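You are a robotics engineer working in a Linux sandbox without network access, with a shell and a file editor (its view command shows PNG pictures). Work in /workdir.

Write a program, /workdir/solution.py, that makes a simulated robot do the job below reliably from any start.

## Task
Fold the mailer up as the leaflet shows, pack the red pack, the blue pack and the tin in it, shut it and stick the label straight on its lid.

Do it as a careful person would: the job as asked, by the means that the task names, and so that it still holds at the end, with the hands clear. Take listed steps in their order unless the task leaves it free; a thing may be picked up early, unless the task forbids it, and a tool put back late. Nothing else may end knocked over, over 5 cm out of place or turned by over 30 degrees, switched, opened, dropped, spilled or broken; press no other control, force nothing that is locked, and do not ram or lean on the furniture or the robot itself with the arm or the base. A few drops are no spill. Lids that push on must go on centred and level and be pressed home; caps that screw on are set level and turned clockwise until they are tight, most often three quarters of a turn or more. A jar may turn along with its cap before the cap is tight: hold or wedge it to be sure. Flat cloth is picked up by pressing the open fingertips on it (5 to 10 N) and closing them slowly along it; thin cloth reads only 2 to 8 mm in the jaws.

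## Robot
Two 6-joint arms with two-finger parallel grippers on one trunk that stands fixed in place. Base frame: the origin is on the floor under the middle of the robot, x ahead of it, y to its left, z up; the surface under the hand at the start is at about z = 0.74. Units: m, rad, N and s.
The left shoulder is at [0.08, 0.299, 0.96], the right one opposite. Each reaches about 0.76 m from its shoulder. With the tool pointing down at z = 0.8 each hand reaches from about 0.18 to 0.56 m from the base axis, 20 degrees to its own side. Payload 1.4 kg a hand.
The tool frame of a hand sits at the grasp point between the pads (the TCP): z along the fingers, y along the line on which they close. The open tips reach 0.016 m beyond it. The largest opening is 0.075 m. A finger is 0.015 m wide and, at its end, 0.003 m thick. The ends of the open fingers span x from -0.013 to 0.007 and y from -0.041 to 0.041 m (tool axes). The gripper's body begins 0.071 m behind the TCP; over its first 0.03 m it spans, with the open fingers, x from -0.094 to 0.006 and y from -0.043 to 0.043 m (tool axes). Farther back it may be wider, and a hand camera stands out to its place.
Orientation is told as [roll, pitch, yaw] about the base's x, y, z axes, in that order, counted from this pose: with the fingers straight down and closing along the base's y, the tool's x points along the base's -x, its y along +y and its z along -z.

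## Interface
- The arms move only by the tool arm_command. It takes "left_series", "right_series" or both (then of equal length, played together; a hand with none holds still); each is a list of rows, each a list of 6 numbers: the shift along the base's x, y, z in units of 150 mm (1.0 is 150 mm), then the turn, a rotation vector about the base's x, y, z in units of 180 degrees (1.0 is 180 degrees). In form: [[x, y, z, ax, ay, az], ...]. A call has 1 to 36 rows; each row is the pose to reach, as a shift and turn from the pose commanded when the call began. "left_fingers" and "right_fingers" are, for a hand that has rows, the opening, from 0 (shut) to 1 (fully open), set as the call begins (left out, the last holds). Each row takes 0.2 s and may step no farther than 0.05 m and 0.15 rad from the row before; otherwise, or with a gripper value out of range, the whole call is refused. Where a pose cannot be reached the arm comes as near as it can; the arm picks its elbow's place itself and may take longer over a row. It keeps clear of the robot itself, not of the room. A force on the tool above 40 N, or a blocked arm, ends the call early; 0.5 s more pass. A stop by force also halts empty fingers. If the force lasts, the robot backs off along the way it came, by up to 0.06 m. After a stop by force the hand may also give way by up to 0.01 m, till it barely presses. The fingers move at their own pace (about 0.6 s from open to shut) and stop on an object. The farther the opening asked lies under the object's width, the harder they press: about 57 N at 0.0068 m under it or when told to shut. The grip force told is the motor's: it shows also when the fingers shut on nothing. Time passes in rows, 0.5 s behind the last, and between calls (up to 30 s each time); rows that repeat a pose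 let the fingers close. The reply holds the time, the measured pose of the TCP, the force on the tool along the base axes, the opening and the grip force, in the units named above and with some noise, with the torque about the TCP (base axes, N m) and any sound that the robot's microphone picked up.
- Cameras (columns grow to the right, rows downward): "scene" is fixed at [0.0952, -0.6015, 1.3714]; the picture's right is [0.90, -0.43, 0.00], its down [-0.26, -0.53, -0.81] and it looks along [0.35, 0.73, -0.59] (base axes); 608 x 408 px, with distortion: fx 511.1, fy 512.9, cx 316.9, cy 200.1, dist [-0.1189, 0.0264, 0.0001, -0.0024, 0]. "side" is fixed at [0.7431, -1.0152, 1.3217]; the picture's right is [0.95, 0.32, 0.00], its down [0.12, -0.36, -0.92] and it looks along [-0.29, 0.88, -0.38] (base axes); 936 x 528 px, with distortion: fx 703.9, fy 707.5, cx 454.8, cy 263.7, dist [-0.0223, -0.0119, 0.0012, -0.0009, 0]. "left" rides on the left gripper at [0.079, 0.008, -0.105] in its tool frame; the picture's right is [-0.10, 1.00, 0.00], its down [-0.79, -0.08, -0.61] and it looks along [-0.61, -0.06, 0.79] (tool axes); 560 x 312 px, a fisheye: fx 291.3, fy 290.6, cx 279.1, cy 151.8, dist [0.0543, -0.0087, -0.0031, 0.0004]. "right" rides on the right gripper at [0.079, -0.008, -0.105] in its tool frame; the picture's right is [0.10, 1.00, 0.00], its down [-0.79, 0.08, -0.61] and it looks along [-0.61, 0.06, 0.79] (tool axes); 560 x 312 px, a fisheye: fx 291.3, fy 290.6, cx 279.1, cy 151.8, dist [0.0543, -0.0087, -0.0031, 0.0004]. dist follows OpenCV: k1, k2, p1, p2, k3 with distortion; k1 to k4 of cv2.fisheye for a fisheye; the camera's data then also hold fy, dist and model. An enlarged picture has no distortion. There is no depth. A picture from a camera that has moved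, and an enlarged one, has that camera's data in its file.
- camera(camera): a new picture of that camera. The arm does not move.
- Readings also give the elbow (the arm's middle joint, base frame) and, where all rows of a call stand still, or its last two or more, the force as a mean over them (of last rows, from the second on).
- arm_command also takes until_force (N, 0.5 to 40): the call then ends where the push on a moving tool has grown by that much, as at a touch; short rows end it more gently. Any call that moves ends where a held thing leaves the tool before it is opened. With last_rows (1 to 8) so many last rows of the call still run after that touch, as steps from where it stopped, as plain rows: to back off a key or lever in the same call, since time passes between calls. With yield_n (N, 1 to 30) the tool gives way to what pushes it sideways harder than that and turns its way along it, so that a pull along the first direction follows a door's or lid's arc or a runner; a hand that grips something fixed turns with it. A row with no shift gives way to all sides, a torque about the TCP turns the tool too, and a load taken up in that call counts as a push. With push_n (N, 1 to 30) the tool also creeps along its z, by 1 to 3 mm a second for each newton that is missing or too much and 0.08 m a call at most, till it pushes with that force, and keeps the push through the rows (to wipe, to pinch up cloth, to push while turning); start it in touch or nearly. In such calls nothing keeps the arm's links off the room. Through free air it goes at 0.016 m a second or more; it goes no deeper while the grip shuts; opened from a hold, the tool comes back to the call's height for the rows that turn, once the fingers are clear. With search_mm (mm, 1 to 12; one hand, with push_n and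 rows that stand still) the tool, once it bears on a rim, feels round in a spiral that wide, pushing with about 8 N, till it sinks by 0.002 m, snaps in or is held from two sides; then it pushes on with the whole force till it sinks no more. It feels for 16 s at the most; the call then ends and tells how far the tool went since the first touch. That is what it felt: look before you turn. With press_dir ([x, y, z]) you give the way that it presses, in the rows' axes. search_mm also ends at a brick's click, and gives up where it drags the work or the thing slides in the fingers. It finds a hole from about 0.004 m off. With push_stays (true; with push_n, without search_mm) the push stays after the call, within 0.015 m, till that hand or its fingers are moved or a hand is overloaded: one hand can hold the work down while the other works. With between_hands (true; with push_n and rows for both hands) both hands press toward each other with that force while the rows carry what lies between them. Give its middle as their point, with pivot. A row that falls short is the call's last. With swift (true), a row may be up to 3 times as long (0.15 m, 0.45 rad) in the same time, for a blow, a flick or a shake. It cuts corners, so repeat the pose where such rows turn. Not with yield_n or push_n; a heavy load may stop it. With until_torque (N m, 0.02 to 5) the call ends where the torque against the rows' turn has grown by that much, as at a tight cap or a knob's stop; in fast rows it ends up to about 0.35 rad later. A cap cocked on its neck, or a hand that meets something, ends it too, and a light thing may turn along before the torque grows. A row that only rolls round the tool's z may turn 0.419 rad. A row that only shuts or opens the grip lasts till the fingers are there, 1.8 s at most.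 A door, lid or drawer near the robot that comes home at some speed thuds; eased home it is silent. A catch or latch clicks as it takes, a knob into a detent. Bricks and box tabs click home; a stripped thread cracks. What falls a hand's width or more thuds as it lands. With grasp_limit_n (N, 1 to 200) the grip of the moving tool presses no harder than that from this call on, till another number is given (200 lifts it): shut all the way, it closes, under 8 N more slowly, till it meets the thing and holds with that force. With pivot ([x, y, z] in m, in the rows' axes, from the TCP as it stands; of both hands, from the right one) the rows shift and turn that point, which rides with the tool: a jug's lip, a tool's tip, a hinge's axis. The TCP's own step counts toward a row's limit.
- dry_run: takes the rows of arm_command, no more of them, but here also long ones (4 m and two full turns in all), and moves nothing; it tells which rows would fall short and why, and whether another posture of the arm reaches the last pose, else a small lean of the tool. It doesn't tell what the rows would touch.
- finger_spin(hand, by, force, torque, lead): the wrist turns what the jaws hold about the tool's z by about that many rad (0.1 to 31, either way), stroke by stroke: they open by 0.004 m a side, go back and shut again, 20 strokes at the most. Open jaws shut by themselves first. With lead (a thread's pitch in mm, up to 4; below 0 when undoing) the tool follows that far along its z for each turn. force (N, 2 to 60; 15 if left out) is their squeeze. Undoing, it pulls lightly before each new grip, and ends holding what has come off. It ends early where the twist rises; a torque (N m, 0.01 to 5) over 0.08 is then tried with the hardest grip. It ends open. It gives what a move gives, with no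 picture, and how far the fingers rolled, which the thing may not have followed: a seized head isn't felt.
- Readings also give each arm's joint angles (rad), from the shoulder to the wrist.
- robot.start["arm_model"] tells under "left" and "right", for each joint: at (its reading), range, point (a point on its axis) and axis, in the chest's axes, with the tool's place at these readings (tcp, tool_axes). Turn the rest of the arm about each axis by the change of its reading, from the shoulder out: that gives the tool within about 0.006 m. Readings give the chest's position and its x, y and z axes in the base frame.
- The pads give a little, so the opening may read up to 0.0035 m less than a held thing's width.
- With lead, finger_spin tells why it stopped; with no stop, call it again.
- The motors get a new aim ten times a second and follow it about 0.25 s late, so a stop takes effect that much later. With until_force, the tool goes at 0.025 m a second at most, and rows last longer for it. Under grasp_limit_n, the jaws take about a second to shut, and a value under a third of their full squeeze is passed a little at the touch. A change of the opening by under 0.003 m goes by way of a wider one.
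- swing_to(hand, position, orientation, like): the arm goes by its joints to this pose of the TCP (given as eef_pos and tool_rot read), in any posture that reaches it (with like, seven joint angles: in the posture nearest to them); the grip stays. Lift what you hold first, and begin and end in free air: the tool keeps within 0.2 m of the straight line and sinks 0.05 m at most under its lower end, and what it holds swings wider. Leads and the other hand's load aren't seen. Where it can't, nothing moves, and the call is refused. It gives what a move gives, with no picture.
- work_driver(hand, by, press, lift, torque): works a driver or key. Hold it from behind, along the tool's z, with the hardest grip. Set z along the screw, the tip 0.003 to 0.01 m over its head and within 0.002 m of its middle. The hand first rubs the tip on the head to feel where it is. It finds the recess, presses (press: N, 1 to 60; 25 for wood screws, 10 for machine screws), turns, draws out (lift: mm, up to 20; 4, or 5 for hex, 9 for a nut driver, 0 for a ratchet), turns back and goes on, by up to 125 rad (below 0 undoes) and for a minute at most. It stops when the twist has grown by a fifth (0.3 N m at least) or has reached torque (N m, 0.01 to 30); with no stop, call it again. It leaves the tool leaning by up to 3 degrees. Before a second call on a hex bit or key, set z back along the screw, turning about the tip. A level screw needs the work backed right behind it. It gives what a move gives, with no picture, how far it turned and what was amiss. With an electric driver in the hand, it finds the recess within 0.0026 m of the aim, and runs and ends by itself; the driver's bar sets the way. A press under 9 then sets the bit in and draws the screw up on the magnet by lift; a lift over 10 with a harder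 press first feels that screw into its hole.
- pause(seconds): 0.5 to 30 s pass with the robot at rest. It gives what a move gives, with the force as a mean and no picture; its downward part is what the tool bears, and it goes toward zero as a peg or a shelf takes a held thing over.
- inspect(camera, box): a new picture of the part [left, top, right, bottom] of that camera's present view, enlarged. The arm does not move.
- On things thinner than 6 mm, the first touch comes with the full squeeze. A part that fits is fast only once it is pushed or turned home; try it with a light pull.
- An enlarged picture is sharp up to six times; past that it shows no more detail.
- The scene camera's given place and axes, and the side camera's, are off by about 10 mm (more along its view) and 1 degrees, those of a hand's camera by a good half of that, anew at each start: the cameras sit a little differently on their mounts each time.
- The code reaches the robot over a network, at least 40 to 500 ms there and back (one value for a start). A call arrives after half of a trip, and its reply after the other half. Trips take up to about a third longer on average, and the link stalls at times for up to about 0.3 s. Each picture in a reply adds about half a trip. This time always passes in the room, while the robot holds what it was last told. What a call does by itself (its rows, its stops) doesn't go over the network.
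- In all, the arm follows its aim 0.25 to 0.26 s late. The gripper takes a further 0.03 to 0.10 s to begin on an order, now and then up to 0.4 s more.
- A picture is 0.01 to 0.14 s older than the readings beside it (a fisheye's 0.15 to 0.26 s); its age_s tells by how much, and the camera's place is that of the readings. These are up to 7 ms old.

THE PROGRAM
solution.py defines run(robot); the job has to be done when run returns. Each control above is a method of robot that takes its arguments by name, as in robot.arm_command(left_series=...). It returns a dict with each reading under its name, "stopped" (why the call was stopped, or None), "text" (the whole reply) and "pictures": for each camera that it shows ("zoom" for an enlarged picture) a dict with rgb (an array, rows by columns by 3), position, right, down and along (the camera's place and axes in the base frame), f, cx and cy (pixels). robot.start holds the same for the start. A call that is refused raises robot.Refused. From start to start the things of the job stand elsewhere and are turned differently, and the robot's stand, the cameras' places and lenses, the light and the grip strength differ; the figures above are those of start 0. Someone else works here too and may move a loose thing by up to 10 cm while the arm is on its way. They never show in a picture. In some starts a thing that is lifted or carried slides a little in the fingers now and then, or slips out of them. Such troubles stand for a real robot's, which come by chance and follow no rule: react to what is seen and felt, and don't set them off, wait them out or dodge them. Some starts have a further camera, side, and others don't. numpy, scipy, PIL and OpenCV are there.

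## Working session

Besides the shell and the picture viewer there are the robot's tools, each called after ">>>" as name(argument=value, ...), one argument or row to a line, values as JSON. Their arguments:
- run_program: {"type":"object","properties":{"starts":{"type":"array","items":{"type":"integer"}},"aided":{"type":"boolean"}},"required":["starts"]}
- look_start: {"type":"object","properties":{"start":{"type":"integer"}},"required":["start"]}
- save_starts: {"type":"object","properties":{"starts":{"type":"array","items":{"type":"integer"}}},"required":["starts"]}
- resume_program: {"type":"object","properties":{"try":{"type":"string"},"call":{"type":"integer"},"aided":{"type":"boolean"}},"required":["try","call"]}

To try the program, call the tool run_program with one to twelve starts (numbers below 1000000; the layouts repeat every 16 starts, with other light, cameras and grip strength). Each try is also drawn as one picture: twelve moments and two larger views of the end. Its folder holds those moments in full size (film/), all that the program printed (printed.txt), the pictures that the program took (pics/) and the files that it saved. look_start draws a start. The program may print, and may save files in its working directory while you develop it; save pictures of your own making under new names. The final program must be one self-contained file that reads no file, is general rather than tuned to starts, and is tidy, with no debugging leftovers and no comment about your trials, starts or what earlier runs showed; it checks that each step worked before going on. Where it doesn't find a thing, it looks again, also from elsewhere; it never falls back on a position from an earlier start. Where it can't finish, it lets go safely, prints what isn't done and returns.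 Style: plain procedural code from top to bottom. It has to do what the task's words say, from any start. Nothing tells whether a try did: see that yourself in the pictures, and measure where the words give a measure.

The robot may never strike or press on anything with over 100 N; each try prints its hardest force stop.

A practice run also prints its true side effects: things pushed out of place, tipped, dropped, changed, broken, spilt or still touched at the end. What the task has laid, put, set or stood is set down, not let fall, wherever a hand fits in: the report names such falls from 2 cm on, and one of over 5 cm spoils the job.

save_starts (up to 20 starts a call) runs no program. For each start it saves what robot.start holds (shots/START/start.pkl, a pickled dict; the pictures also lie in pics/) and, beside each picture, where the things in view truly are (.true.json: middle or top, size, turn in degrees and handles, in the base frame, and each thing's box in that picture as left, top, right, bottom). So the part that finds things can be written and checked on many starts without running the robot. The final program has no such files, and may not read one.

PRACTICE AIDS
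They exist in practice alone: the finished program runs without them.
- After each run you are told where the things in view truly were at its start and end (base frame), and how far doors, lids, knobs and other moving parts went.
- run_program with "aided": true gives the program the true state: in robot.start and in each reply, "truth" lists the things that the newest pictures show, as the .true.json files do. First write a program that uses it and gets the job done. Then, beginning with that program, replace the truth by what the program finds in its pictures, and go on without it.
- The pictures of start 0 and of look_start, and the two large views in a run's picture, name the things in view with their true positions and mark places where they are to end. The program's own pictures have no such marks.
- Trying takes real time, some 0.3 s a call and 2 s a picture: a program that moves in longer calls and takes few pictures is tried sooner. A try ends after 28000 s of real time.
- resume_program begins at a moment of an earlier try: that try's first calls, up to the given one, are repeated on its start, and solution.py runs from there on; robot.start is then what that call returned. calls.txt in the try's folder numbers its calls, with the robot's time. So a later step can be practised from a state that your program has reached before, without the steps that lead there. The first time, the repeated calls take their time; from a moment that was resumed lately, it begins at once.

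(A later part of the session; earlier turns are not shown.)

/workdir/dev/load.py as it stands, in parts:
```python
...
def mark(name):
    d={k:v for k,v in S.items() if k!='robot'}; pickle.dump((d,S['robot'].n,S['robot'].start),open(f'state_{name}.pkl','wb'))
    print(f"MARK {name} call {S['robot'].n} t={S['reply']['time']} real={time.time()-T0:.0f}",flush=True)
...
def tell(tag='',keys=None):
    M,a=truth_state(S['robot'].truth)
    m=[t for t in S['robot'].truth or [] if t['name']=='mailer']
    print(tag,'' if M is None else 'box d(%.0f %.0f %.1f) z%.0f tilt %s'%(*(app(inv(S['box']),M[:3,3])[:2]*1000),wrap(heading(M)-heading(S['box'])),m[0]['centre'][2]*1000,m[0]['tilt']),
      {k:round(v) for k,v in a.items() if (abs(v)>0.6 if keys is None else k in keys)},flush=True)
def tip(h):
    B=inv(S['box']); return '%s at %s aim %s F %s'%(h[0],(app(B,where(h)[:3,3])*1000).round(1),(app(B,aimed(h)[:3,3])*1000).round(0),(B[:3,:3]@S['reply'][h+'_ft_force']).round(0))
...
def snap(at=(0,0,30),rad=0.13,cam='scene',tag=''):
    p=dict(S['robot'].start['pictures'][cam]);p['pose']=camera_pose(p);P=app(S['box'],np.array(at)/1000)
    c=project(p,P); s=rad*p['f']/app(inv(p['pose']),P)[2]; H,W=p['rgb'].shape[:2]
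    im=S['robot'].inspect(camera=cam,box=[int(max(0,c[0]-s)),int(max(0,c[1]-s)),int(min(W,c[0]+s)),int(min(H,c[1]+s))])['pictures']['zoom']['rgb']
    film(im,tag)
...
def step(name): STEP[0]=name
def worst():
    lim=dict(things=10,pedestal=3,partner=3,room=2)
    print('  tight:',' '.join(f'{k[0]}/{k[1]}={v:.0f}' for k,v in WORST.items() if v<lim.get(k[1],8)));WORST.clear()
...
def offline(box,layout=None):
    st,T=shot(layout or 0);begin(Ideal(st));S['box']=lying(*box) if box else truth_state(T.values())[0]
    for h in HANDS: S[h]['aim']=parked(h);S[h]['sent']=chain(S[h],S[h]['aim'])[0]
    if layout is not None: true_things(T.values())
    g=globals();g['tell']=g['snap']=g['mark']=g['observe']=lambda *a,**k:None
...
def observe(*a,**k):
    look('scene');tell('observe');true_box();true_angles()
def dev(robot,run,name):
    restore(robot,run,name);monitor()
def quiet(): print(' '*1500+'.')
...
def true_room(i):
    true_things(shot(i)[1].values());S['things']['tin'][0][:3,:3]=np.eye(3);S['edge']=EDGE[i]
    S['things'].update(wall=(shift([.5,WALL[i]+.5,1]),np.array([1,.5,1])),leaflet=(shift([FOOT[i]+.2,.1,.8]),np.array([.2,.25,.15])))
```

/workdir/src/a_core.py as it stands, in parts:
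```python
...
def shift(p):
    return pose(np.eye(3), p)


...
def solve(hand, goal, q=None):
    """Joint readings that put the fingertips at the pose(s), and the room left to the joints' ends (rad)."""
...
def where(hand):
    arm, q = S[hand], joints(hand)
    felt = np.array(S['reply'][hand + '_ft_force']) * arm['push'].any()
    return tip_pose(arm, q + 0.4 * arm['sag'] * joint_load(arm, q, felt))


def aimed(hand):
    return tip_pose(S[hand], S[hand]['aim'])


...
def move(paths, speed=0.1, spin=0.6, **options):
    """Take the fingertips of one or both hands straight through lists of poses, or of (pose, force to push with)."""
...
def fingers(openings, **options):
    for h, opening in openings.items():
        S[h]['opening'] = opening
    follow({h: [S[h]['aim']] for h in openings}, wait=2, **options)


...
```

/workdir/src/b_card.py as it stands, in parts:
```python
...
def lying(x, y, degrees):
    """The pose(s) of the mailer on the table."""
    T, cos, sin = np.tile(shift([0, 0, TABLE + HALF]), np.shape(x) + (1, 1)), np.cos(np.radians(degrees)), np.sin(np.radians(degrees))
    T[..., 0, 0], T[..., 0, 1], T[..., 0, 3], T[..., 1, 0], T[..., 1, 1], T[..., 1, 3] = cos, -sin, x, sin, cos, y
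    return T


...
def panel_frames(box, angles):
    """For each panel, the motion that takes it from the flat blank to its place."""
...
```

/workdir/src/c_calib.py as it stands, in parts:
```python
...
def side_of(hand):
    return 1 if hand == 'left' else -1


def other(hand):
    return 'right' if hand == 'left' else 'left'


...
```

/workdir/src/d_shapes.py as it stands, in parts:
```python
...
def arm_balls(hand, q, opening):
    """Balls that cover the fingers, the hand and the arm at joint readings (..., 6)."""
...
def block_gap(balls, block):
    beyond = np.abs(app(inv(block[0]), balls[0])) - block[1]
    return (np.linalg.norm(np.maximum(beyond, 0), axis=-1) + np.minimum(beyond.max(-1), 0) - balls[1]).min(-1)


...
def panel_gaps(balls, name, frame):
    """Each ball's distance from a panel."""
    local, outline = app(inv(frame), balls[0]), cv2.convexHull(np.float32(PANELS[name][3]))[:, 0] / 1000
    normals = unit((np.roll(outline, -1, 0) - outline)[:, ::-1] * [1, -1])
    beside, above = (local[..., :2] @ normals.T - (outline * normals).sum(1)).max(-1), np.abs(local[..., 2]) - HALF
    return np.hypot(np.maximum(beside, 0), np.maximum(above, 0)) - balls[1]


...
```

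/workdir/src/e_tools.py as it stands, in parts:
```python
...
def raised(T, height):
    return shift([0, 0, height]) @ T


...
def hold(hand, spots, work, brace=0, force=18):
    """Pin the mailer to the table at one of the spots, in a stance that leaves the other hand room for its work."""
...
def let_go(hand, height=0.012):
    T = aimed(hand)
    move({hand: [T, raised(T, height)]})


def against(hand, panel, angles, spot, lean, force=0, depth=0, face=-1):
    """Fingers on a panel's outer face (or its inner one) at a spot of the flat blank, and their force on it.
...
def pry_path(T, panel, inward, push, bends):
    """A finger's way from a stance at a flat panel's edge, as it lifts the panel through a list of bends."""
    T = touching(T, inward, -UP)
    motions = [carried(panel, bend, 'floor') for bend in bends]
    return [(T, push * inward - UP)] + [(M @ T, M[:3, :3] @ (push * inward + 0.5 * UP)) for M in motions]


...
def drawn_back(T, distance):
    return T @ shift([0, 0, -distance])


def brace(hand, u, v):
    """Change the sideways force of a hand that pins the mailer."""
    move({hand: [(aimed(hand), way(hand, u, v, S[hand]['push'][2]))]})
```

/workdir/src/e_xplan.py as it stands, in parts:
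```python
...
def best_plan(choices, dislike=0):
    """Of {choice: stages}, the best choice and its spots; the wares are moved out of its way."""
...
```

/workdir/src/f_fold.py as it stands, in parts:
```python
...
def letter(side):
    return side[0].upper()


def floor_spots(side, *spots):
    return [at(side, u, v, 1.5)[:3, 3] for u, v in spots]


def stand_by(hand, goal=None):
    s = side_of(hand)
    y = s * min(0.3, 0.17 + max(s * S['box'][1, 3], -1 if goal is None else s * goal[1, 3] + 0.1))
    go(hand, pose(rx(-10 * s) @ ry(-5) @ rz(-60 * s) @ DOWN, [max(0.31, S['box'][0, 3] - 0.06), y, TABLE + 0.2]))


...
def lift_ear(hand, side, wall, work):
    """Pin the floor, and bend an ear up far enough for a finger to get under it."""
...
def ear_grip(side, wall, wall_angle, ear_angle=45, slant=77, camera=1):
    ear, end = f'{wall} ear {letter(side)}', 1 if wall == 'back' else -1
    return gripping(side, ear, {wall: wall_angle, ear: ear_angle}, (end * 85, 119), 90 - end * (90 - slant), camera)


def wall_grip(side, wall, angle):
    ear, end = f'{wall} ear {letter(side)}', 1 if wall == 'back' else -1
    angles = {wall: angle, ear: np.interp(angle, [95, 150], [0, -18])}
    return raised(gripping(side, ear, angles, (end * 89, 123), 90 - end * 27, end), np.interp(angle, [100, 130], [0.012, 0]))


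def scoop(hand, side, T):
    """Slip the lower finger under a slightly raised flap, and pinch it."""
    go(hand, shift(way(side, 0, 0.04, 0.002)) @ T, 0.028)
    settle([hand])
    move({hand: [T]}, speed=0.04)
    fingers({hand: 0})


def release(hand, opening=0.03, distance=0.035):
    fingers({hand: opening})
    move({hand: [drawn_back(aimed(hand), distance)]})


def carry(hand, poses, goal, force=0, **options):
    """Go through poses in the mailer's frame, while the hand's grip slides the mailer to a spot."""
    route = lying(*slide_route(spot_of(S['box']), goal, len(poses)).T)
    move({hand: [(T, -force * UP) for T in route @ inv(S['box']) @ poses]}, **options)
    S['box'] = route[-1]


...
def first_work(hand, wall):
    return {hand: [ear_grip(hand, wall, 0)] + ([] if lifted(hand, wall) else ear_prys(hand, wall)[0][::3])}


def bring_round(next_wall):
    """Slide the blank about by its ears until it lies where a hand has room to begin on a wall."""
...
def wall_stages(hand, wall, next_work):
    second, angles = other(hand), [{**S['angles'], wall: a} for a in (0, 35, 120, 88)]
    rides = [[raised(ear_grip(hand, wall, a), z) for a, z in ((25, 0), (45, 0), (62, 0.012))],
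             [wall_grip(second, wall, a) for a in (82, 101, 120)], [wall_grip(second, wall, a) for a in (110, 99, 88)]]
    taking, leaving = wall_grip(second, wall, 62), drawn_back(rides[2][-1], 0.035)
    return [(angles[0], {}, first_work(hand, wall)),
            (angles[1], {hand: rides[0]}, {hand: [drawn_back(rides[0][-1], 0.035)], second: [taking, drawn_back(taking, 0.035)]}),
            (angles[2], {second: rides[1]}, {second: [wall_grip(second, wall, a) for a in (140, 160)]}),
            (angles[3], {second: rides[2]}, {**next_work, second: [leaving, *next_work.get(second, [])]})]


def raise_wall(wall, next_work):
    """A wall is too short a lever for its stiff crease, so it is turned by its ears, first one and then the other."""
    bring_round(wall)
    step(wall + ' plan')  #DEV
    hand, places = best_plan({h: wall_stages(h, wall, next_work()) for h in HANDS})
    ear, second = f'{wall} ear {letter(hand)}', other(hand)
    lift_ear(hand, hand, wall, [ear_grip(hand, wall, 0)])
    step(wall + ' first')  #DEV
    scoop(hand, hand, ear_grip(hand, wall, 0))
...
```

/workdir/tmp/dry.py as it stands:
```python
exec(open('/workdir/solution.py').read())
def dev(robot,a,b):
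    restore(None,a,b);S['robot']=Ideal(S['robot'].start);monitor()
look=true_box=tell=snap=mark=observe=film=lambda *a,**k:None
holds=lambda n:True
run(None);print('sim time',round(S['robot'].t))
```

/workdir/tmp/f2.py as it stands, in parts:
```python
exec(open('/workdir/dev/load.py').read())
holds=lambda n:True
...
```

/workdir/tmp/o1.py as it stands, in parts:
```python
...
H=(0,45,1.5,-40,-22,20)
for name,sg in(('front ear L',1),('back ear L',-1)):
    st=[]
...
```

```bash
cd /workdir; ./last | head -16 | cut -c1-200
```

```text
/workdir/runs/046_start12/ 01:32
observe box d(-2 3 0.6) z741 tilt 0 {}
   plan back plan left 11 [ 0.35  0.04 15.39] [0.31 0.07 0.  ] [ 0.33  0.12 12.  ] [  0.38   0.12 -12.  ]
   aside blue pack [0.56 0.4 ]
  hold r at [-22.7 -73.6   4.4] aim [-20. -75.   4.] F [-1. -5. 21.] box d(-2 3 0.7) z741 tilt 0 {}
  engaged 0.7 l at [ 75.9 145.    1. ] aim [ 78. 146.   0.] F [-0.  8.  1.] box d(-2 3 0.6) z741 tilt 0 {}
  lifted l at [ 77.2 130.5  35.7] aim [ 78. 135.  34.] F [1. 6. 4.] box d(-1 3 0.3) z741 tilt 0 {'back ear L': 41}
  turned l at [ 47.5 107.   48.1] aim [ 53. 111.  46.] F [ 1. -0.  2.] box d(-3 -7 4.0) z749 tilt 7 {'front': 2, 'back': 52, 'back ear L': 42}
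  taken r at [  68.7 -125.2   38. ] aim [  72. -123.   41.] F [ 1. -1.  0.] box d(-6 -6 3.0) z750 tilt 7 {'back ear L': 42, 'back ear R': 2}
  over r at [  31.7 -119.3   30.5] aim [  44. -123.   34.] F [-0. -2.  1.] box d(-25 4 2.0) z748 tilt 4 {'back': 112, 'front ear R': 2, 'back ear R': -7, 'outer R': 1}
  over r at [  22.7 -113.1   35.3] aim [  29. -122.   20.] F [-1. -5. 12.] box d(-25 9 2.0) z764 tilt 12 {'back': 147, 'back ear L': -26, 'front ear R': 9, 'back ear R': -22, 'outer R': 9}
observe box d(-6 2 0.0) z741 tilt 0 {'lid': -1, 'front ear R': 1, 'back ear R': -1}
MARK back call 101 t=201.9 real=158
   plan front plan left 17 [  0.38   0.13 -12.61] [ 0.38  0.1  12.  ] [0.36 0.12 0.  ] [0.36 0.12 0.  ]
  hold r at [-21.9 -72.2   4.7] aim [-20. -75.   4.] F [ 0. -3. 19.] box d(-4 2 0.6) z741 tilt 0 {}
  engaged 0.6 l at [-78.2 145.5   1.1] aim [-78. 146.   0.] F [-1.  9.  4.] box d(-4 2 0.2) z741 tilt 0 {}
```

View /workdir/tmp/film0.jpg

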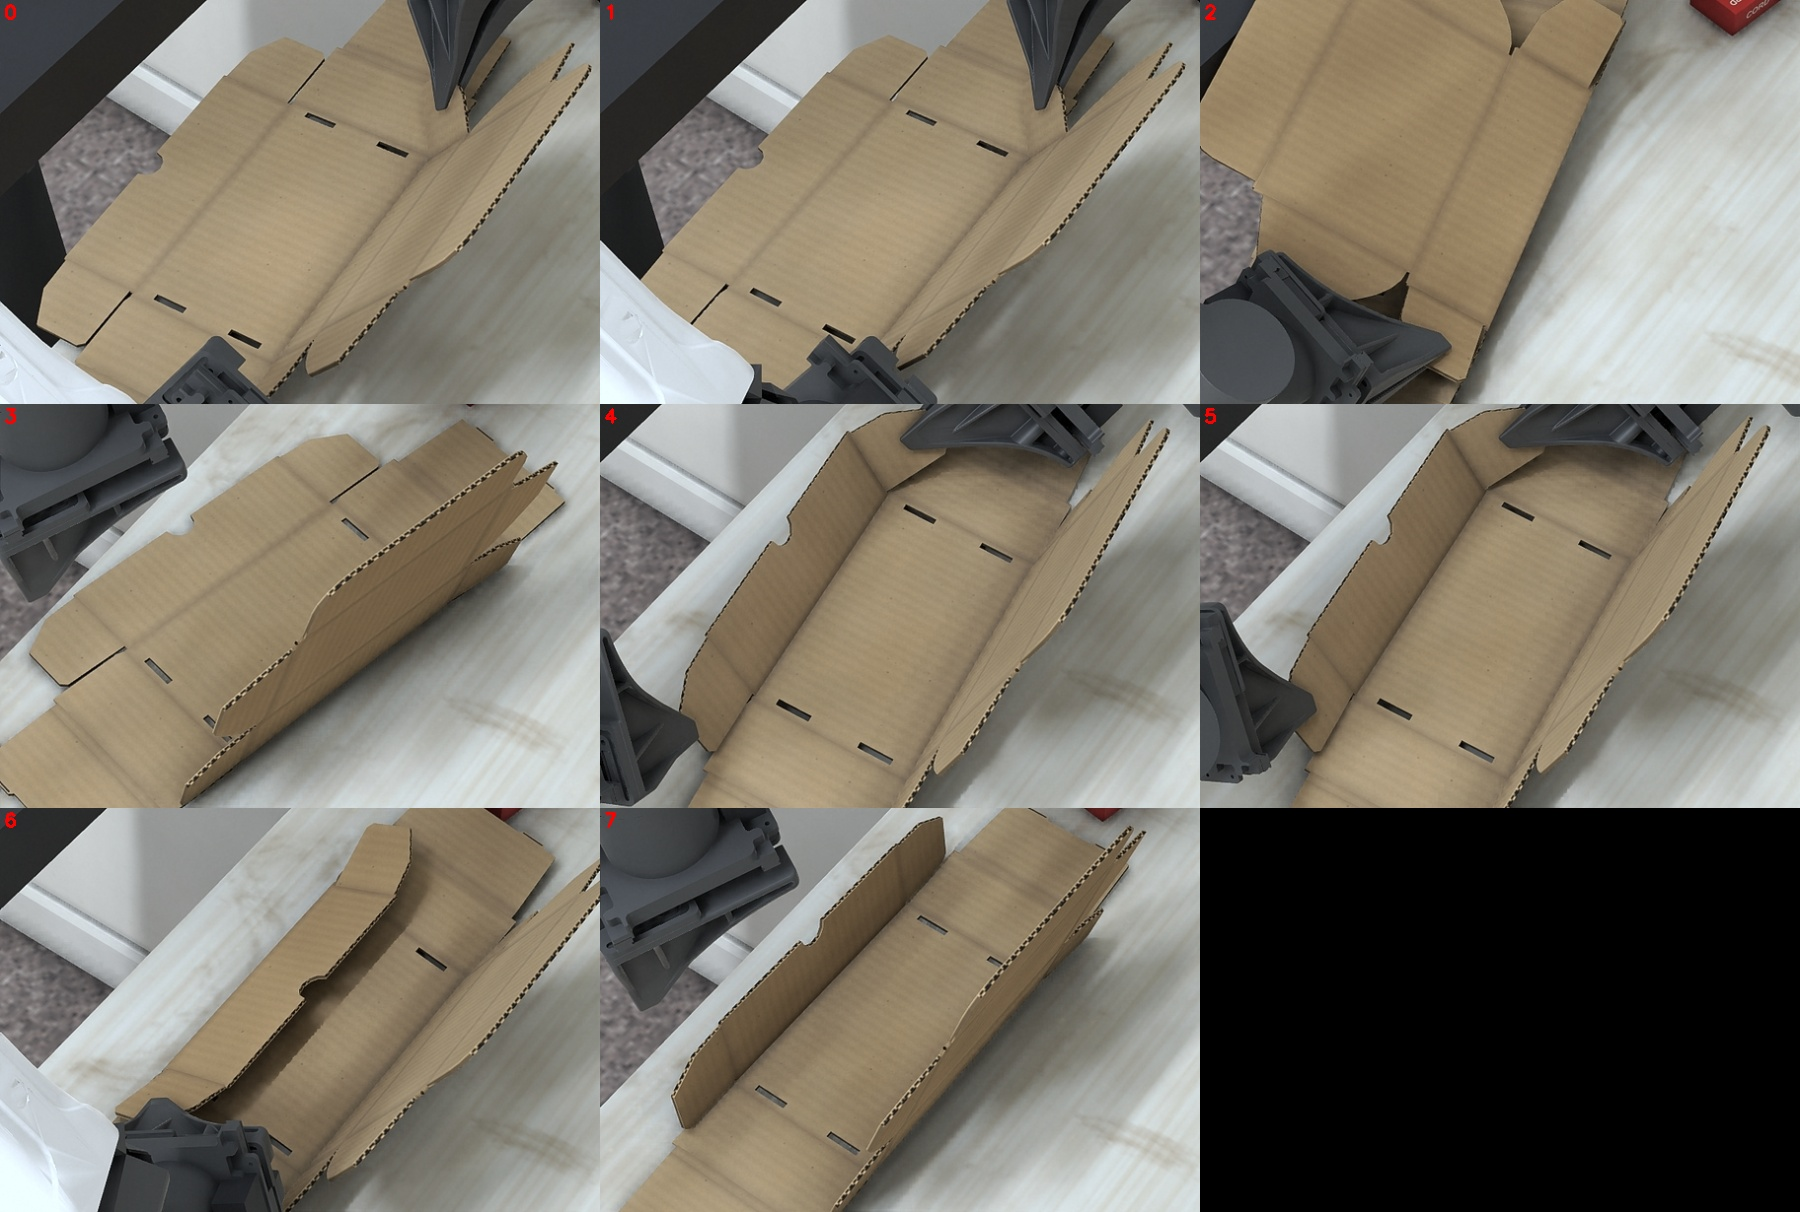

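```bash
cd /workdir; cp -r src bak/src_0140; cat > tmp/o2.py <<'E'
exec(open('/workdir/dev/load.py').read())
offline((.39,.04,0))
BX=[(.38,.1,6),(.43,.05,0),(.38,-.1,0),(.43,-.15,3)]
loc=np.concatenate([FINGER,FINGER*[1,-1,1,1],PALM]);dist=np.maximum(.016-loc[:,2],0)
def optimise(states,grid):
    G=np.array(list(product(*grid)));costs=[];infos=[]
    for panel,ang,spot in states:
        S['box']=lying(*BX[0]);S['angles']=ang;T=np.array([against('left',panel,{},spot,g)[0] for g in G]);L=inv(S['box'])@T
        c=(loc[:,:3]-TIP)@np.swapaxes(T[:,:3,:3],1,2)+T[:,None,:3,3];F=panel_frames(S['box'],ang)
        g=np.min([panel_gaps((c,loc[:,3]),n,F[n])+(.006 if n==panel else 0) for n in PANELS]+[c[...,2]-loc[:,3]-TABLE-.025*(dist>.1)],0)
        m=(g/np.minimum(.016,.2*dist))[:,dist>.01].min(1)
        ok=np.nonzero(m>min(.3,m.max()-.3))[0];room=np.full(len(G),-1.);rs=[]
        for b in BX:
            S['box']=lying(*b);q,r=solve('left',S['box']@L[ok]);bl=arm_balls('left',q,0);F=panel_frames(S['box'],ang);n=(bl[0][:,56:-10],bl[1][56:-10])
            wr=np.min([panel_gaps((bl[0][:,-17:-10],bl[1][-17:-10]),k,F[k]).min(1) for k in PANELS],0)
            rs.append(np.min([.1*r+.004,block_gap(n,PEDESTAL)-.015,wr,block_gap(n,(S['box']@shift([0,.45,0]),np.array([.3,.2,.08]))),.49-(n[0][...,1]+n[1]).max(1)],0))
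        room[ok]=np.min(rs,0)
        costs.append(20*np.maximum(1-m,0)**2+10*np.maximum(1-room/.025,0)**2+(G[:,2]/100)**2);infos.append(np.c_[m,room*1000])
    Rm=L[:,:3,:3].reshape(-1,9);D=np.arccos(np.clip((Rm@Rm.T-1)/2,-1,1))**2*3
    tot=costs[0];back=[]
    for c in costs[1:]: A=tot[:,None]+D;back.append(A.argmin(0));tot=A.min(0)+c
    k=[tot.argmin()]
    for b in back[::-1]: k.insert(0,b[k[0]])
    for i,j in enumerate(k): print(states[i][0],states[i][1][states[i][0]],G[j],infos[i][j])
if __name__=='__main__':
    W=dict(front=88,back=89);g=(range(-90,76,15),range(-50,21,10),range(0,56,8))
    optimise([('front ear L',{**W,'front ear L':a},(-76,132)) for a in(-10,30,60,90,120,140,158)],g)
    optimise([('back ear L',{**W,'front ear L':82,'back ear L':a},(76,132)) for a in(-10,30,60,90,120,140,158)],g)
E
python3 tmp/o2.py
```

```text
front ear L -10 [-75 -20   8] [ 1.16 28.75]
front ear L 30 [-60 -20   8] [ 1.01 29.92]
front ear L 60 [-60 -10  16] [ 1.02 27.23]
front ear L 90 [-75 -10  16] [ 0.86 24.49]
front ear L 120 [-75 -10  16] [ 0.99 24.64]
front ear L 140 [-75 -10  24] [ 0.89 33.74]
front ear L 158 [-90   0  16] [ 0.93 21.56]
back ear L -10 [  0 -40  32] [ 0.94 26.78]
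back ear L 30 [ 15 -40  24] [ 1.18 24.29]
back ear L 60 [ 30 -40  16] [ 0.98 32.65]
back ear L 90 [ 45 -30  16] [ 0.89 37.36]
back ear L 120 [ 60 -30   0] [ 0.88 24.74]
back ear L 140 [ 45 -40   0] [ 0.88 52.08]
back ear L 158 [ 60 -40   0] [ 0.78 26.41]
```

```bash
cd /workdir; python3 - <<'E'
p='tmp/o2.py';s=open(p).read()
s=s.replace("        ok=np.nonzero","        m=np.where(T[:,:3,2]@F[panel][:3,2]>-.12,m,-9)\n        ok=np.nonzero")
s=s.replace("range(-50,21,10)","range(-46,21,8)")
open(p,'w').write(s)
E
python3 tmp/o2.py; sed -i 's/^BX=.*/BX=[(.38,.1,12),(.42,.05,12),(.38,-.1,6),(.42,-.15,10)]/' tmp/o2.py;  python3 tmp/o2.py | tail -7
```

```text
front ear L -10 [ 45 -14   8] [ 0.98 23.74]
front ear L 30 [ 45 -14   8] [ 1.7  27.15]
front ear L 60 [ 45 -14   8] [ 1.49 37.51]
front ear L 90 [60 -6  8] [ 1.44 29.15]
front ear L 120 [60 -6 16] [ 1.2  26.82]
front ear L 140 [60 -6 24] [ 1.13 24.15]
front ear L 158 [60  2 40] [ 0.89 22.22]
back ear L -10 [ 0  2 32] [ 1.13 32.07]
back ear L 30 [ 0  2 40] [ 1.29 22.67]
back ear L 60 [  0 -14  40] [ 0.96 25.65]
back ear L 90 [  0 -38  40] [ 0.95 35.99]
back ear L 120 [-30 -38  16] [ 0.8  51.31]
back ear L 140 [-60 -38  24] [ 1.05 49.32]
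back ear L 158 [-75 -38  24] [ 0.92 53.05]
back ear L -10 [ 0  2 32] [ 1.13 32.07]
back ear L 30 [ 0  2 40] [ 1.29 22.67]
back ear L 60 [  0 -14  40] [ 0.96 25.65]
back ear L 90 [  0 -38  40] [ 0.95 21.35]
back ear L 120 [-30 -38  16] [ 0.8 49.5]
back ear L 140 [-60 -38  24] [ 1.05 47.88]
back ear L 158 [-75 -38  24] [ 0.92 52.33]
```

```bash
cd /workdir; python3 - <<'E'
p='src/f_fold.py';s=open(p).read()
i=s.index("def raise_wall")
s=s[:i]+'''def wall_press(hand, wall, angle):
    return against(hand, wall, {wall: angle}, (106 if wall == 'back' else -98, 45), (-45, -18, 15))[0]


def raise_wall(wall, next_work):
    """A wall is too short a lever for its stiff crease, so it is turned by its ears, first one and then the other.

    It is then pressed flat on the floor, from where it springs back to upright."""
    bring_round(wall)
    step(wall + ' plan')  #DEV
    hand, places = best_plan({h: wall_stages(h, wall, next_work()) for h in HANDS})
    ear, second = f'{wall} ear {letter(hand)}', other(hand)
    lift_ear(hand, hand, wall, [ear_grip(hand, wall, 0)])
    step(wall + ' first')  #DEV
    scoop(hand, hand, ear_grip(hand, wall, 0))
    let_go(second, 0.05)
    stand_by(second)
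    carry(hand, wall_stages(hand, wall, {})[1][1][hand], places[1], 1.5)
    tell('  turned ' + tip(hand), [wall])  #DEV
    S['angles'].update({wall: 62, ear: 45})
    step(wall + ' second')  #DEV
    T = wall_grip(second, wall, 62)
    go(second, drawn_back(T, 0.035), 0.045)
    move({second: [T]}, speed=0.05)
    fingers({second: 0})
    release(hand)
    stand_by(hand, lying(*places[2]))
    step(wall + ' over')  #DEV
    carry(second, wall_stages(hand, wall, {})[2][1][second], places[2], 2)
    move({second: [(wall_grip(second, wall, a), -3 * UP) for a in (135, 152)]})
    tell('  over ' + tip(second), [wall])  #DEV
    S['angles'].update({wall: 138, ear: 0})
    slip = shift(way(hand, -0.018 if wall == 'back' else 0.018, 0, 0))
    go(hand, raised(slip @ wall_press(hand, wall, 140), 0.03), 0)
    move({hand: [(slip @ wall_press(hand, wall, 140), -2 * UP), (slip @ wall_press(hand, wall, 170), -12 * UP)],
          second: [(aimed(second), -UP), (wall_grip(second, wall, 168), -UP)]}, speed=0.05, wait=18)
    snap()  #DEV
    tell('  pressed ' + tip(hand) + tip(second))  #DEV
    move({hand: [slip @ wall_press(hand, wall, 140), raised(slip @ wall_press(hand, wall, 140), 0.03)],
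          second: [(wall_grip(second, wall, 152), -3 * UP)]})
    stand_by(hand, lying(*places[3]))
    move({second: [wall_grip(second, wall, a) for a in (135, 120)]})
    S['angles'][wall] = 89
    step(wall + ' carry')  #DEV
    carry(second, wall_stages(hand, wall, {})[3][1][second], places[3])
    release(second)
    stand_by(second)
'''
s=s.replace("np.interp(angle, [95, 150], [0, -18])","np.interp(angle, [110, 150, 168], [0, -14, -26])")
s=s.replace("{second: [wall_grip(second, wall, a) for a in (140, 160)]}","{second: [wall_grip(second, wall, a) for a in (140, 168)], hand: [wall_press(hand, wall, 170)]}")
open(p,'w').write(s)
E
cat > src/g_sides.py <<'E'
# ---------------------------------------------------------------- the ears and the side walls

EAR_LEANS = {
    'front': {-22: (45, -14, 8), 30: (45, -14, 8), 60: (45, -14, 8), 90: (55, -8, 8), 120: (60, -6, 16), 140: (60, -6, 24),
              160: (60, 0, 36)},
    'back': {-22: (0, 2, 32), 30: (0, 2, 40), 60: (0, -14, 40), 90: (0, -38, 38), 120: (-30, -38, 20), 140: (-60, -38, 24),
             160: (-75, -38, 24)}}


def ear_path(hand, wall):
    ear, u = f'{wall} ear {letter(hand)}', 76 if wall == 'back' else -76
    return [against(hand, ear, {'front': 89, 'back': 89, ear: a}, (u, 131), lean, np.interp(a, [-22, 30, 160], [0, 2.3, 4.5]))
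            for a, lean in EAR_LEANS[wall].items()]


def side_pry(hand):
    outer = 'outer ' + letter(hand)
    return pry_path(at(hand, -10, 215.2, -1.5, 0, -22, 7), outer, way(hand, 0, -1, 0), 6, [{outer: a} for a in (2, 16, 32)])


def wedge_path(hand):
    """The shut fingers get under the side wall and push it upright."""
    return [(at(hand, -10, 96 + 98 * np.cos(a), 2 + 94 * np.sin(a), 0, -20, 42), force * way(hand, 0, -np.sin(a), np.cos(a)))
            for a, force in zip(np.radians([2, 18, 38, 58, 76]), (0, 1.5, 1.5, 1.5, 2))]


def roll_path(hand):
    """The open hand rolls over the wall's top: the inner finger takes the inner wall down, the outer one backs it."""
    return [(at(hand, -10, v, w, 0, -22, out) @ shift([0, 0.023 * side_of(hand), 0]), way(hand, 0, *force))
            for v, w, out, force in ((92, 92, 40, (-3, 0)), (73, 84, 35, (-3.5, -2.5)), (61, 67, 24, (-2, -4)), (60, 44, 10, (0, -3)))]


def side_work(*hands):
    return {h: ear_path(h, 'front')[::6] + ear_path(h, 'back')[1::2] + side_pry(h)[::3] + wedge_path(h)[:1] + roll_path(h)[3:]
            for h in hands}


def fold_ear(hand, wall):
    step(wall + ' ear')  #DEV
    path = ear_path(hand, wall)
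    go(hand, shift(way(hand, 0, 0.03, 0.005)) @ path[0][0], 0)
    move({hand: path}, speed=0.08, spin=0.8, wait=12)
    tell('  ear ' + tip(hand))  #DEV
    snap()  #DEV
    move({hand: [path[-2][0], path[-3][0], shift(way(hand, 0, 0.02, 0.01)) @ path[-4][0]]}, spin=0.9)
    S['angles'][f'{wall} ear {letter(hand)}'] = 84


def roll_side(hand):
    step('side pry')  #DEV
    outer, top, inner = (f'{name} {letter(hand)}' for name in ('outer', 'top', 'inner'))
    brace(other(hand), 0, -3)
    pry(hand, side_pry(hand))
    S['angles'][outer] = 15
    step('side wedge')  #DEV
    path = wedge_path(hand)
    go(hand, shift(way(hand, 0, 0.028, 0.002)) @ path[0][0])
    tell('  before wedge ' + tip(hand))  #DEV
    move({hand: path})
    S[hand]['opening'] = 0.046
    step('side roll')  #DEV
    for p in roll_path(hand):
        move({hand: [p]}, speed=0.06)
        tell('  roll ' + tip(hand), [outer, top, inner])  #DEV
    snap()  #DEV
    S[hand]['opening'] = 0.034
    move({hand: [(at(hand, -10, 84, 22, 0, -22), -3 * UP)]}, speed=0.05)
    tell('  down ' + tip(hand), [outer, top, inner])  #DEV
    S[hand]['opening'] = 0
    move({hand: [(at(hand, -10, 92.4, 20, 0, -22), -2 * UP)]}, wait=4)
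    tell('  pinched %.1f' % (S['reply'][hand + '_width'] * 1000), [outer, top, inner])  #DEV
    S['angles'].update({outer: 90, top: 90, inner: 90})
    release(hand, 0.03, 0.06)
    tell('  released')  #DEV


def close_side(hand):
    step('side hold')  #DEV
    best_plan({hand: [(S['angles'], {}, side_work(hand))]})
    work = ear_path(hand, 'front')[4:] + ear_path(hand, 'back')[4:] + roll_path(hand)[2:]
    hold(other(hand), floor_spots(hand, (-15, 0), (-15, -15), (-15, -30)), work, force=20)
    fold_ear(hand, 'front')
    fold_ear(hand, 'back')
    mark('ears' + letter(hand))  #DEV
    roll_side(hand)
    stand_by(hand)
    let_go(other(hand))
    stand_by(other(hand))
E
cat > solution.py <<'E'
exec(open('/workdir/dev/load.py').read())
def run(robot):
    dev(robot,'007_start12','cal');true_room(12);S['angles']={}
    try:
        observe()
        raise_wall('back',lambda:first_work('left','front'));observe();mark('back')
        raise_wall('front',lambda:side_work(*HANDS));observe();snap();mark('front')
        close_side('left');observe();snap();mark('left')
    except Trouble as e: print('TROUBLE',STEP,e);snap()
    worst();quiet()
E
sed -i 's/^look=/quiet=look=/' tmp/dry.py; python3 tmp/dry.py
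```

```text
   plan back plan left 9 [ 0.35  0.04 15.39] [0.31 0.07 0.  ] [0.38 0.12 0.  ] [  0.38   0.12 -12.  ]
   aside blue pack [0.56 0.4 ]
   plan front plan left 11 [  0.38   0.12 -12.  ] [ 0.38  0.1  12.  ] [ 0.36  0.12 12.  ] [0.38 0.1  0.  ]
   plan side hold left 17 [0.38 0.1  0.  ]
  tight: side wedge l/wall=-12
sim time 246
```

```bash
cd /workdir; python3 - <<'E'
p='src/g_sides.py';s=open(p).read()
i,j=s.index("    return [(at(hand, -10, 96 + 98"),s.index("def roll_path")
s=s[:i]+'''    return [(at(hand, -10, v, w, 0, -22, out), way(hand, 0, *force))
            for v, w, out, force in ((224, 7, 15, (0, 0)), (201, 5, 32, (-0.5, 0)), (192, 32, 35, (-0.5, 1.4)), (173, 60, 40, (-1, 1.2)),
                                     (148, 82, 42, (-1.3, 0.8)), (120, 93, 42, (-2, 0.5)))]


'''+s[j:]
s=s.replace("go(hand, shift(way(hand, 0, 0.028, 0.002)) @ path[0][0])","go(hand, path[0][0])").replace("wedge_path(h)[:1]","wedge_path(h)[1:3]")
open(p,'w').write(s)
E
python3 tmp/dry.py
```

```text
   plan back plan left 9 [ 0.35  0.04 15.39] [0.31 0.07 0.  ] [0.38 0.12 0.  ] [  0.38   0.12 -12.  ]
   aside blue pack [0.56 0.4 ]
   plan front plan left 16 [  0.38   0.12 -12.  ] [ 0.38  0.1  12.  ] [ 0.36  0.12 12.  ] [0.38 0.1  0.  ]
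   plan side hold left 20 [0.38 0.1  0.  ]
  tight: 
sim time 246
```

>>> resume_program(
  try="007_start12",
  call=52,
  aided=true,
)

```text
start 12: the program ran to its end; ended at 311 s after 91 calls; force stops 0; side effects: none; picture: runs/047_start12/film.png
truly, at the start (base frame, m): mailer middle [0.352, 0.043, 0.741], turned -74.0 degrees; red pack middle [0.355, 0.411, 0.751], turned -101.0 degrees; mailer inside top [0.356, 0.044, 0.743], turned -74.0 degrees; blue pack middle [0.44, 0.308, 0.751], turned 23.0 degrees; tin middle [0.558, 0.309, 0.75], turned 139.0 degrees; label middle [0.511, -0.24, 0.815], turned -55.0 degrees; mailer right front ear middle [0.304, -0.093, 0.741], turned to -0.0 degrees (shut 90.0, open 0.0); mailer front wall middle [0.27, 0.02, 0.741], turned to 0.0 degrees (shut 90.0, open 0.0); mailer right outer wall middle [0.387, -0.077, 0.741], turned to -0.0 degrees (shut 90.0, open 0.0); mailer right wall top middle [0.396, -0.108, 0.741], turned to 0.0 degrees (shut 90.0, open 0.0); mailer right inner wall middle [0.404, -0.139, 0.741], turned to 0.0 degrees (shut 90.0, open 0.0); mailer left inner wall middle [0.3, 0.225, 0.741], turned to 0.0 degrees (shut 90.0, open 0.0); mailer left wall top middle [0.309, 0.194, 0.741], turned to 0.0 degrees (shut 90.0, open 0.0); mailer left front ear middle [0.239, 0.133, 0.741], turned to -0.0 degrees (shut 90.0, open 0.0); mailer left outer wall middle [0.318, 0.163, 0.741], turned to -0.0 degrees (shut 90.0, open 0.0); mailer right back ear middle [0.465, -0.046, 0.741], turned to 0.0 degrees (shut 90.0, open 0.0)
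truly, at the end (base frame, m): mailer middle [0.347, 0.111, 0.741], turned -75.0 degrees; red pack middle [0.355, 0.411, 0.751], turned -101.0 degrees; mailer inside top [0.351, 0.112, 0.743], turned -75.0 degrees; blue pack middle [0.551, 0.404, 0.751], turned 0.0 degrees; tin middle [0.558, 0.309, 0.75], turned 139.0 degrees; label middle [0.511, -0.24, 0.815], turned -55.0 degrees; mailer left lid wing middle [0.398, 0.234, 0.853], turned to 0.0 degrees (shut 90.0, open 0.0); mailer right front ear middle [0.314, -0.018, 0.768], turned to -12.8 degrees (shut 90.0, open 0.0); mailer right lid wing middle [0.452, 0.029, 0.853], turned to 1.2 degrees (shut 90.0, open 0.0); mailer left back ear middle [0.38, 0.241, 0.768], turned to -6.0 degrees (shut 90.0, open 0.0); mailer left inner wall middle [0.299, 0.294, 0.743], turned to 1.1 degrees (shut 90.0, open 0.0); mailer left front ear middle [0.254, 0.207, 0.768], turned to -12.5 degrees (shut 90.0, open 0.0); mailer left wall top middle [0.307, 0.263, 0.742], turned to 1.0 degrees (shut 90.0, open 0.0); mailer tuck flap middle [0.441, 0.136, 0.931], turned to -0.0 degrees (shut 90.0, open 0.0); mailer right inner wall middle [0.396, -0.072, 0.743], turned to 0.5 degrees (shut 90.0, open 0.0); mailer right wall top middle [0.388, -0.041, 0.742], turned to 0.7 degrees (shut 90.0, open 0.0)
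truly, parts that move: mailer right front ear turns from 90 (shut) to 0 (open) degrees: -0 at the start, -28.1 to 5 on the way, -12.8 at the end; mailer front wall turns from 90 (shut) to 0 (open) degrees: 0 at the start, 0 to 150.2 on the way, 82.1 at the end; mailer right outer wall turns from 90 (shut) to 0 (open) degrees: -0 at the start, -0.2 to 5.2 on the way, 0.6 at the end; mailer right wall top turns from 90 (shut) to 0 (open) degrees: 0 at the start, 0 to 0.8 on the way, 0.7 at the end; mailer right inner wall turns from 90 (shut) to 0 (open) degrees: 0 at the start, 0 to 0.6 on the way, 0.5 at the end; mailer left inner wall turns from 90 (shut) to 0 (open) degrees: 0 at the start, 0 to 2.9 on the way, 1.1 at the end; mailer left wall top turns from 90 (shut) to 0 (open) degrees: 0 at the start, -1.2 to 2 on the way, 1 at the end; mailer left front ear turns from 90 (shut) to 0 (open) degrees: -0 at the start, -35.6 to 44.4 on the way, -12.5 at the end
   1.2] aim [-78. 146.   1.] F [0. 9. 4.] box d(-3 2 1.0) z741 tilt 0 {}
  lifted l at [-79.  132.1  35. ] aim [-78. 135.  34.] F [-1.  7.  4.] box d(-4 2 1.3) z741 tilt 0 {'front ear L': 39, 'front ear R': 1, 'outer R': 1, 'top R': 1}
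  turned l at [-40.  109.8  49.5] aim [-53. 111.  46.] F [ 1. -1.  5.] box d(4 -3 -3.0) z749 tilt 8 {'front': 49}
  over r at [ -23.5 -118.    36.8] aim [ -32. -122.   22.] F [-5.  1.  6.] box d(12 10 0.0) z752 tilt 9 {'front': 139}
  pressed l at [-4.6 44.4 18.2] aim [ 2. 45. 10.] F [-7.  4. 29.]r at [  -6.4 -119.3   29.7] aim [ -28. -120.   20.] F [-1. -4.  9.] box d(22 4 5.6) z741 tilt 0 {'front': 150, 'back': 77, 'front ear L': -36, 'back ear L': -6, 'front ear R': -28, 'outer R': 1, 'top R': 1}
observe box d(-33 11 15.0) z741 tilt 0 {'front ear L': -12, 'back ear L': -6, 'top L': 1, 'inner L': 1, 'front ear R': -13, 'top R': 1, 'wing R': 1}
MARK front call 142 t=308.5 real=343
TROUBLE ['side hold'] there is no room to work on the mailer
  tight: 
                                                                                                                                                                                                                                                                                                                                                                                                                                                                                                                                                                                                                                                                                                                                                                                                                                                                                                                                                                                                                                                                                                                                                                                                                                                                                                                                                                                                                                                                                                                                                            .
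```

```bash
cd /workdir; cat > log <<'E'
#!/bin/bash
d=$(ls -d /workdir/runs/${2}* | tail -1); grep -v '^ *\.$' $d/printed.txt | tail -${1:-100} | sed "s/  */ /g; s/'//g; s/\[ /[/g; s/\. / /g; s/\.\]/]/g; s/front ear /fe/g; s/back ear /be/g; s/ tilt 0//; s/ z741//; s/: /:/g; s/,//g" | cut -c1-230; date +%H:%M
E
chmod +x log; ./log | grep -v 'hold\|engaged\|plan'
```

```text
observe box d(-2 3 0.6) {}
 aside blue pack [0.56 0.4 ]
 lifted l at [79.5 129.8 35.9] aim [78 135 33] F [0 7 4] box d(-1 3 0.0) {beL:42}
 turned l at [47.9 107.4 48.3] aim [53 111 46] F [2 -1 0] box d(-2 -7 4.0) z749 tilt 7 {back:52}
 over r at [22 -112.3 32.3] aim [32 -122 22] F [-1 -0 7] box d(-36 6 6.0) z751 tilt 8 {back:140}
 pressed l at [17.1 47.8 17.3] aim [-9 45 13] F [4 2 9]r at [21.9 -104.9 41 ] aim [27 -120 20] F [0 -1 11] box d(-41 8 8.4) z750 tilt 9 {back:148 beL:-28 outer L:1 feR:1 beR:-22 outer R:2}
observe box d(-3 -1 -2.0) {feR:1 outer R:1 top R:1 wing R:1}
MARK back call 102 t=206.4 real=182
 lifted l at [-79 132.1 35 ] aim [-78 135 34] F [-1 7 4] box d(-4 2 1.3) {feL:39 feR:1 outer R:1 top R:1}
 turned l at [-40 109.8 49.5] aim [-53 111 46] F [1 -1 5] box d(4 -3 -3.0) z749 tilt 8 {front:49}
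 over r at [-23.5 -118 36.8] aim [-32 -122 22] F [-5 1 6] box d(12 10 0.0) z752 tilt 9 {front:139}
 pressed l at [-4.6 44.4 18.2] aim [2 45 10] F [-7 4 29]r at [-6.4 -119.3 29.7] aim [-28 -120 20] F [-1 -4 9] box d(22 4 5.6) {front:150 back:77 feL:-36 beL:-6 feR:-28 outer R:1 top R:1}
observe box d(-33 11 15.0) {feL:-12 beL:-6 top L:1 inner L:1 feR:-13 top R:1 wing R:1}
MARK front call 142 t=308.5 real=343
 tight:
01:41
```

View /workdir/tmp/film0.jpg

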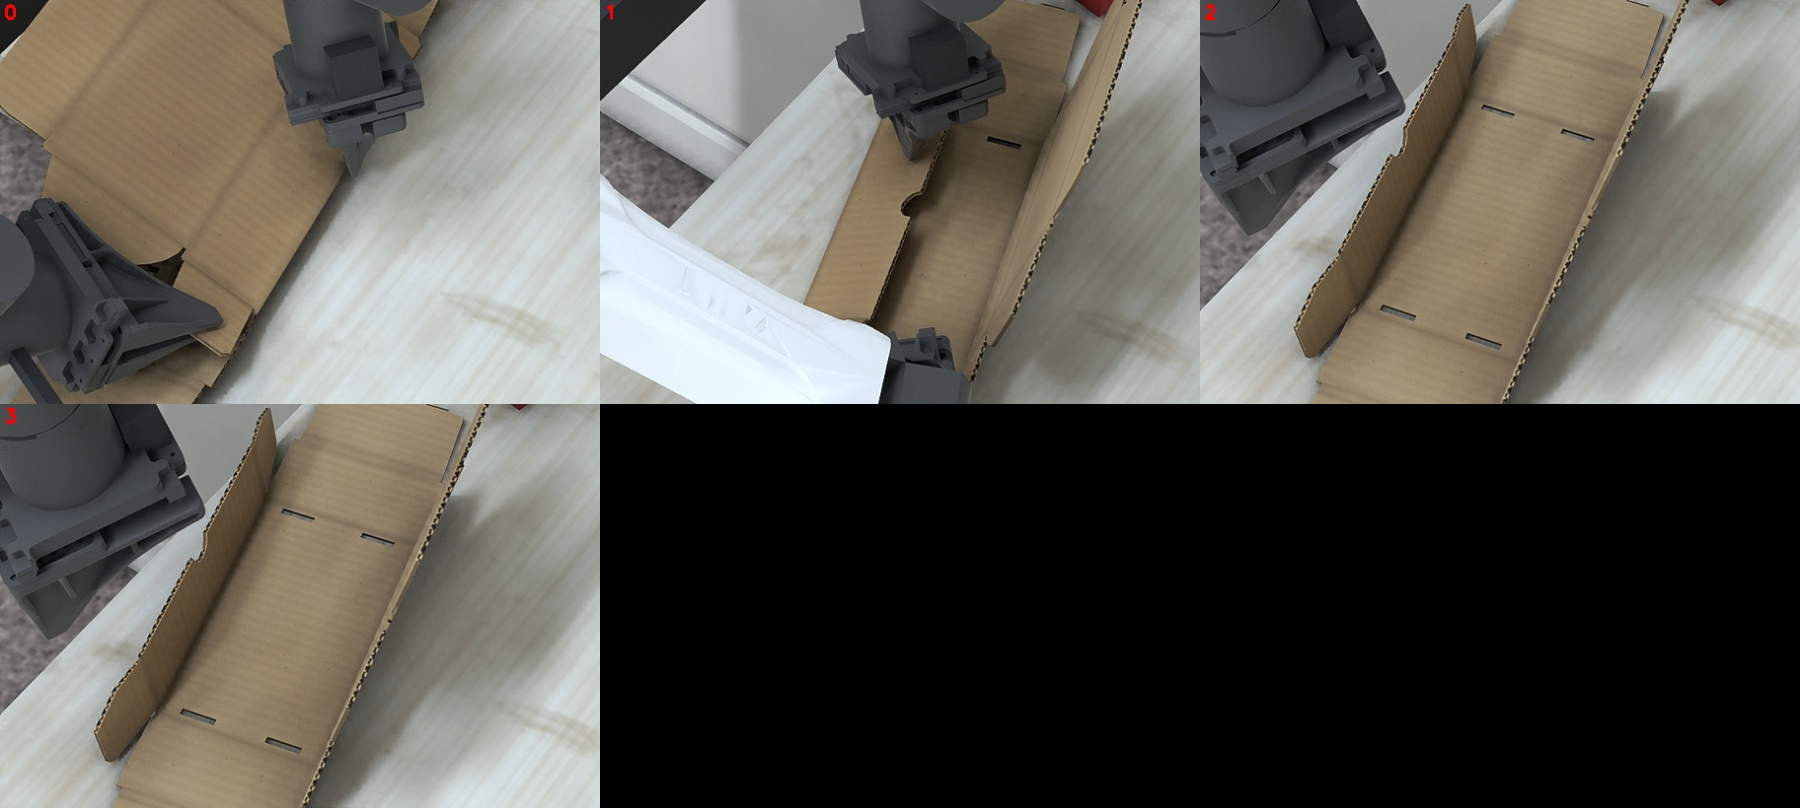

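```bash
cd /workdir; cat > solution.py <<'E'
exec(open('/workdir/dev/load.py').read())
def run(robot):
    dev(robot,'046_start12','front')
    try:
        close_side('left');observe();snap();mark('left')
    except Trouble as e: print('TROUBLE',STEP,e);snap()
    worst();quiet()
E
sed -i "s/def quiet(): .*/def quiet(): print(' '*2400+'.')/" dev/load.py; python3 tmp/dry.py
```

```text
   plan side hold left -1 [ 0.36  0.12 -1.61]
  tight: front ear l/pedestal=-4
sim time 76
```

>>> resume_program(
  try="046_start12",
  call=137,
  aided=true,
)

```text
start 12: the program ran to its end; ended at 296 s after 3 calls; force stops 0; side effects: mailer is still touched; picture: runs/048_start12/film.png
truly, at the start (base frame, m): mailer middle [0.352, 0.043, 0.741], turned -74.0 degrees; red pack middle [0.355, 0.411, 0.751], turned -101.0 degrees; mailer inside top [0.356, 0.044, 0.743], turned -74.0 degrees; blue pack middle [0.44, 0.308, 0.751], turned 23.0 degrees; tin middle [0.558, 0.309, 0.75], turned 139.0 degrees; label middle [0.511, -0.24, 0.815], turned -55.0 degrees; mailer right front ear middle [0.304, -0.093, 0.741], turned to -0.0 degrees (shut 90.0, open 0.0); mailer front wall middle [0.27, 0.02, 0.741], turned to 0.0 degrees (shut 90.0, open 0.0); mailer right outer wall middle [0.387, -0.077, 0.741], turned to -0.0 degrees (shut 90.0, open 0.0); mailer right wall top middle [0.396, -0.108, 0.741], turned to 0.0 degrees (shut 90.0, open 0.0); mailer right inner wall middle [0.404, -0.139, 0.741], turned to 0.0 degrees (shut 90.0, open 0.0); mailer left inner wall middle [0.3, 0.225, 0.741], turned to 0.0 degrees (shut 90.0, open 0.0); mailer left wall top middle [0.309, 0.194, 0.741], turned to 0.0 degrees (shut 90.0, open 0.0); mailer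 left front ear middle [0.239, 0.133, 0.741], turned to -0.0 degrees (shut 90.0, open 0.0); mailer left outer wall middle [0.318, 0.163, 0.741], turned to -0.0 degrees (shut 90.0, open 0.0); mailer right back ear middle [0.465, -0.046, 0.741], turned to 0.0 degrees (shut 90.0, open 0.0)
truly, at the end (base frame, m): mailer middle [0.354, 0.123, 0.741], turned -92.0 degrees; red pack middle [0.355, 0.411, 0.751], turned -101.0 degrees; mailer inside top [0.358, 0.123, 0.743], turned -92.0 degrees; blue pack middle [0.551, 0.404, 0.751], turned 0.0 degrees; tin middle [0.558, 0.309, 0.75], turned 139.0 degrees; label middle [0.511, -0.24, 0.815], turned -55.0 degrees; mailer front wall middle [0.294, 0.125, 0.77], turned to 82.6 degrees (shut 90.0, open 0.0); mailer right front ear middle [0.291, 0.007, 0.769], turned to 1.4 degrees (shut 90.0, open 0.0); mailer right outer wall middle [0.35, -0.002, 0.742], turned to 0.7 degrees (shut 90.0, open 0.0); mailer back wall middle [0.418, 0.121, 0.77], turned to 75.9 degrees (shut 90.0, open 0.0); mailer right back ear middle [0.414, 0.004, 0.768], turned to -1.1 degrees (shut 90.0, open 0.0); mailer right wall top middle [0.349, -0.034, 0.742], turned to 0.1 degrees (shut 90.0, open 0.0); mailer lid middle [0.439, 0.12, 0.851], turned to -0.3 degrees (shut 90.0, open 0.0); mailer right inner wall middle [0.348, -0.066, 0.743], turned to 0.0 degrees (shut 90.0, open 0.0); mailer left front ear middle [0.297, 0.242, 0.769], turned to -2.5 degrees (shut 90.0, open 0.0); mailer right lid wing middle [0.436, 0.014, 0.852], turned to 0.0 degrees (shut 90.0, open 0.0)
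truly, parts that move: mailer right front ear turns from 90 (shut) to 0 (open) degrees: -0 at the start, -11.7 to 8.7 on the way, 1.4 at the end; mailer front wall turns from 90 (shut) to 0 (open) degrees: 0 at the start, 0 to 142.9 on the way, 82.6 at the end; mailer right outer wall turns from 90 (shut) to 0 (open) degrees: -0 at the start, -0.3 to 8.8 on the way, 0.7 at the end; mailer right wall top turns from 90 (shut) to 0 (open) degrees: 0 at the start, 0 to 0.2 on the way, 0.1 at the end; mailer right inner wall turns from 90 (shut) to 0 (open) degrees: 0 at the start, 0 to 0.1 on the way, 0 at the end; mailer left inner wall turns from 90 (shut) to 0 (open) degrees: 0 at the start, 0 to 3.3 on the way, 0.2 at the end; mailer left wall top turns from 90 (shut) to 0 (open) degrees: 0 at the start, -1 to 2.4 on the way, 1 at the end; mailer left front ear turns from 90 (shut) to 0 (open) degrees: -0 at the start, -15.4 to 44.2 on the way, -2.5 at the end
 can: row 4 (row 4: the arm would meet the robot's body; short by 0.003 m and 0.0 rad))
  tight: 
                                                                                                                                                                                                                                                                                                                                                                                                                                                                                                                                                                                                                                                                                                                                                                                                                                                                                                                                                                                                                                                                                                                                                                                                                                                                                                                                                                              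                                                                                                                                                                                                                                                                                                                                                                                                                                                                                                                                                                                                                                                                                                                                                                                                                                                                                                                                                                                                                                                                                                                  .
```

```bash
cd /workdir; ./log
```

```text
 plan side hold left -1 [0.36 0.12 -1.61]
 [call 139] {right hand out of reach approached as far as the arm can:"row 4 (row 4:the arm would meet the robots body; short by 0.003 m and 0.0 rad)"}
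TROUBLE [side hold] the arm stopped (right hand out of reach approached as far as the arm can:row 4 (row 4:the arm would meet the robots body; short by 0.003 m and 0.0 rad))
 tight:
01:47
```

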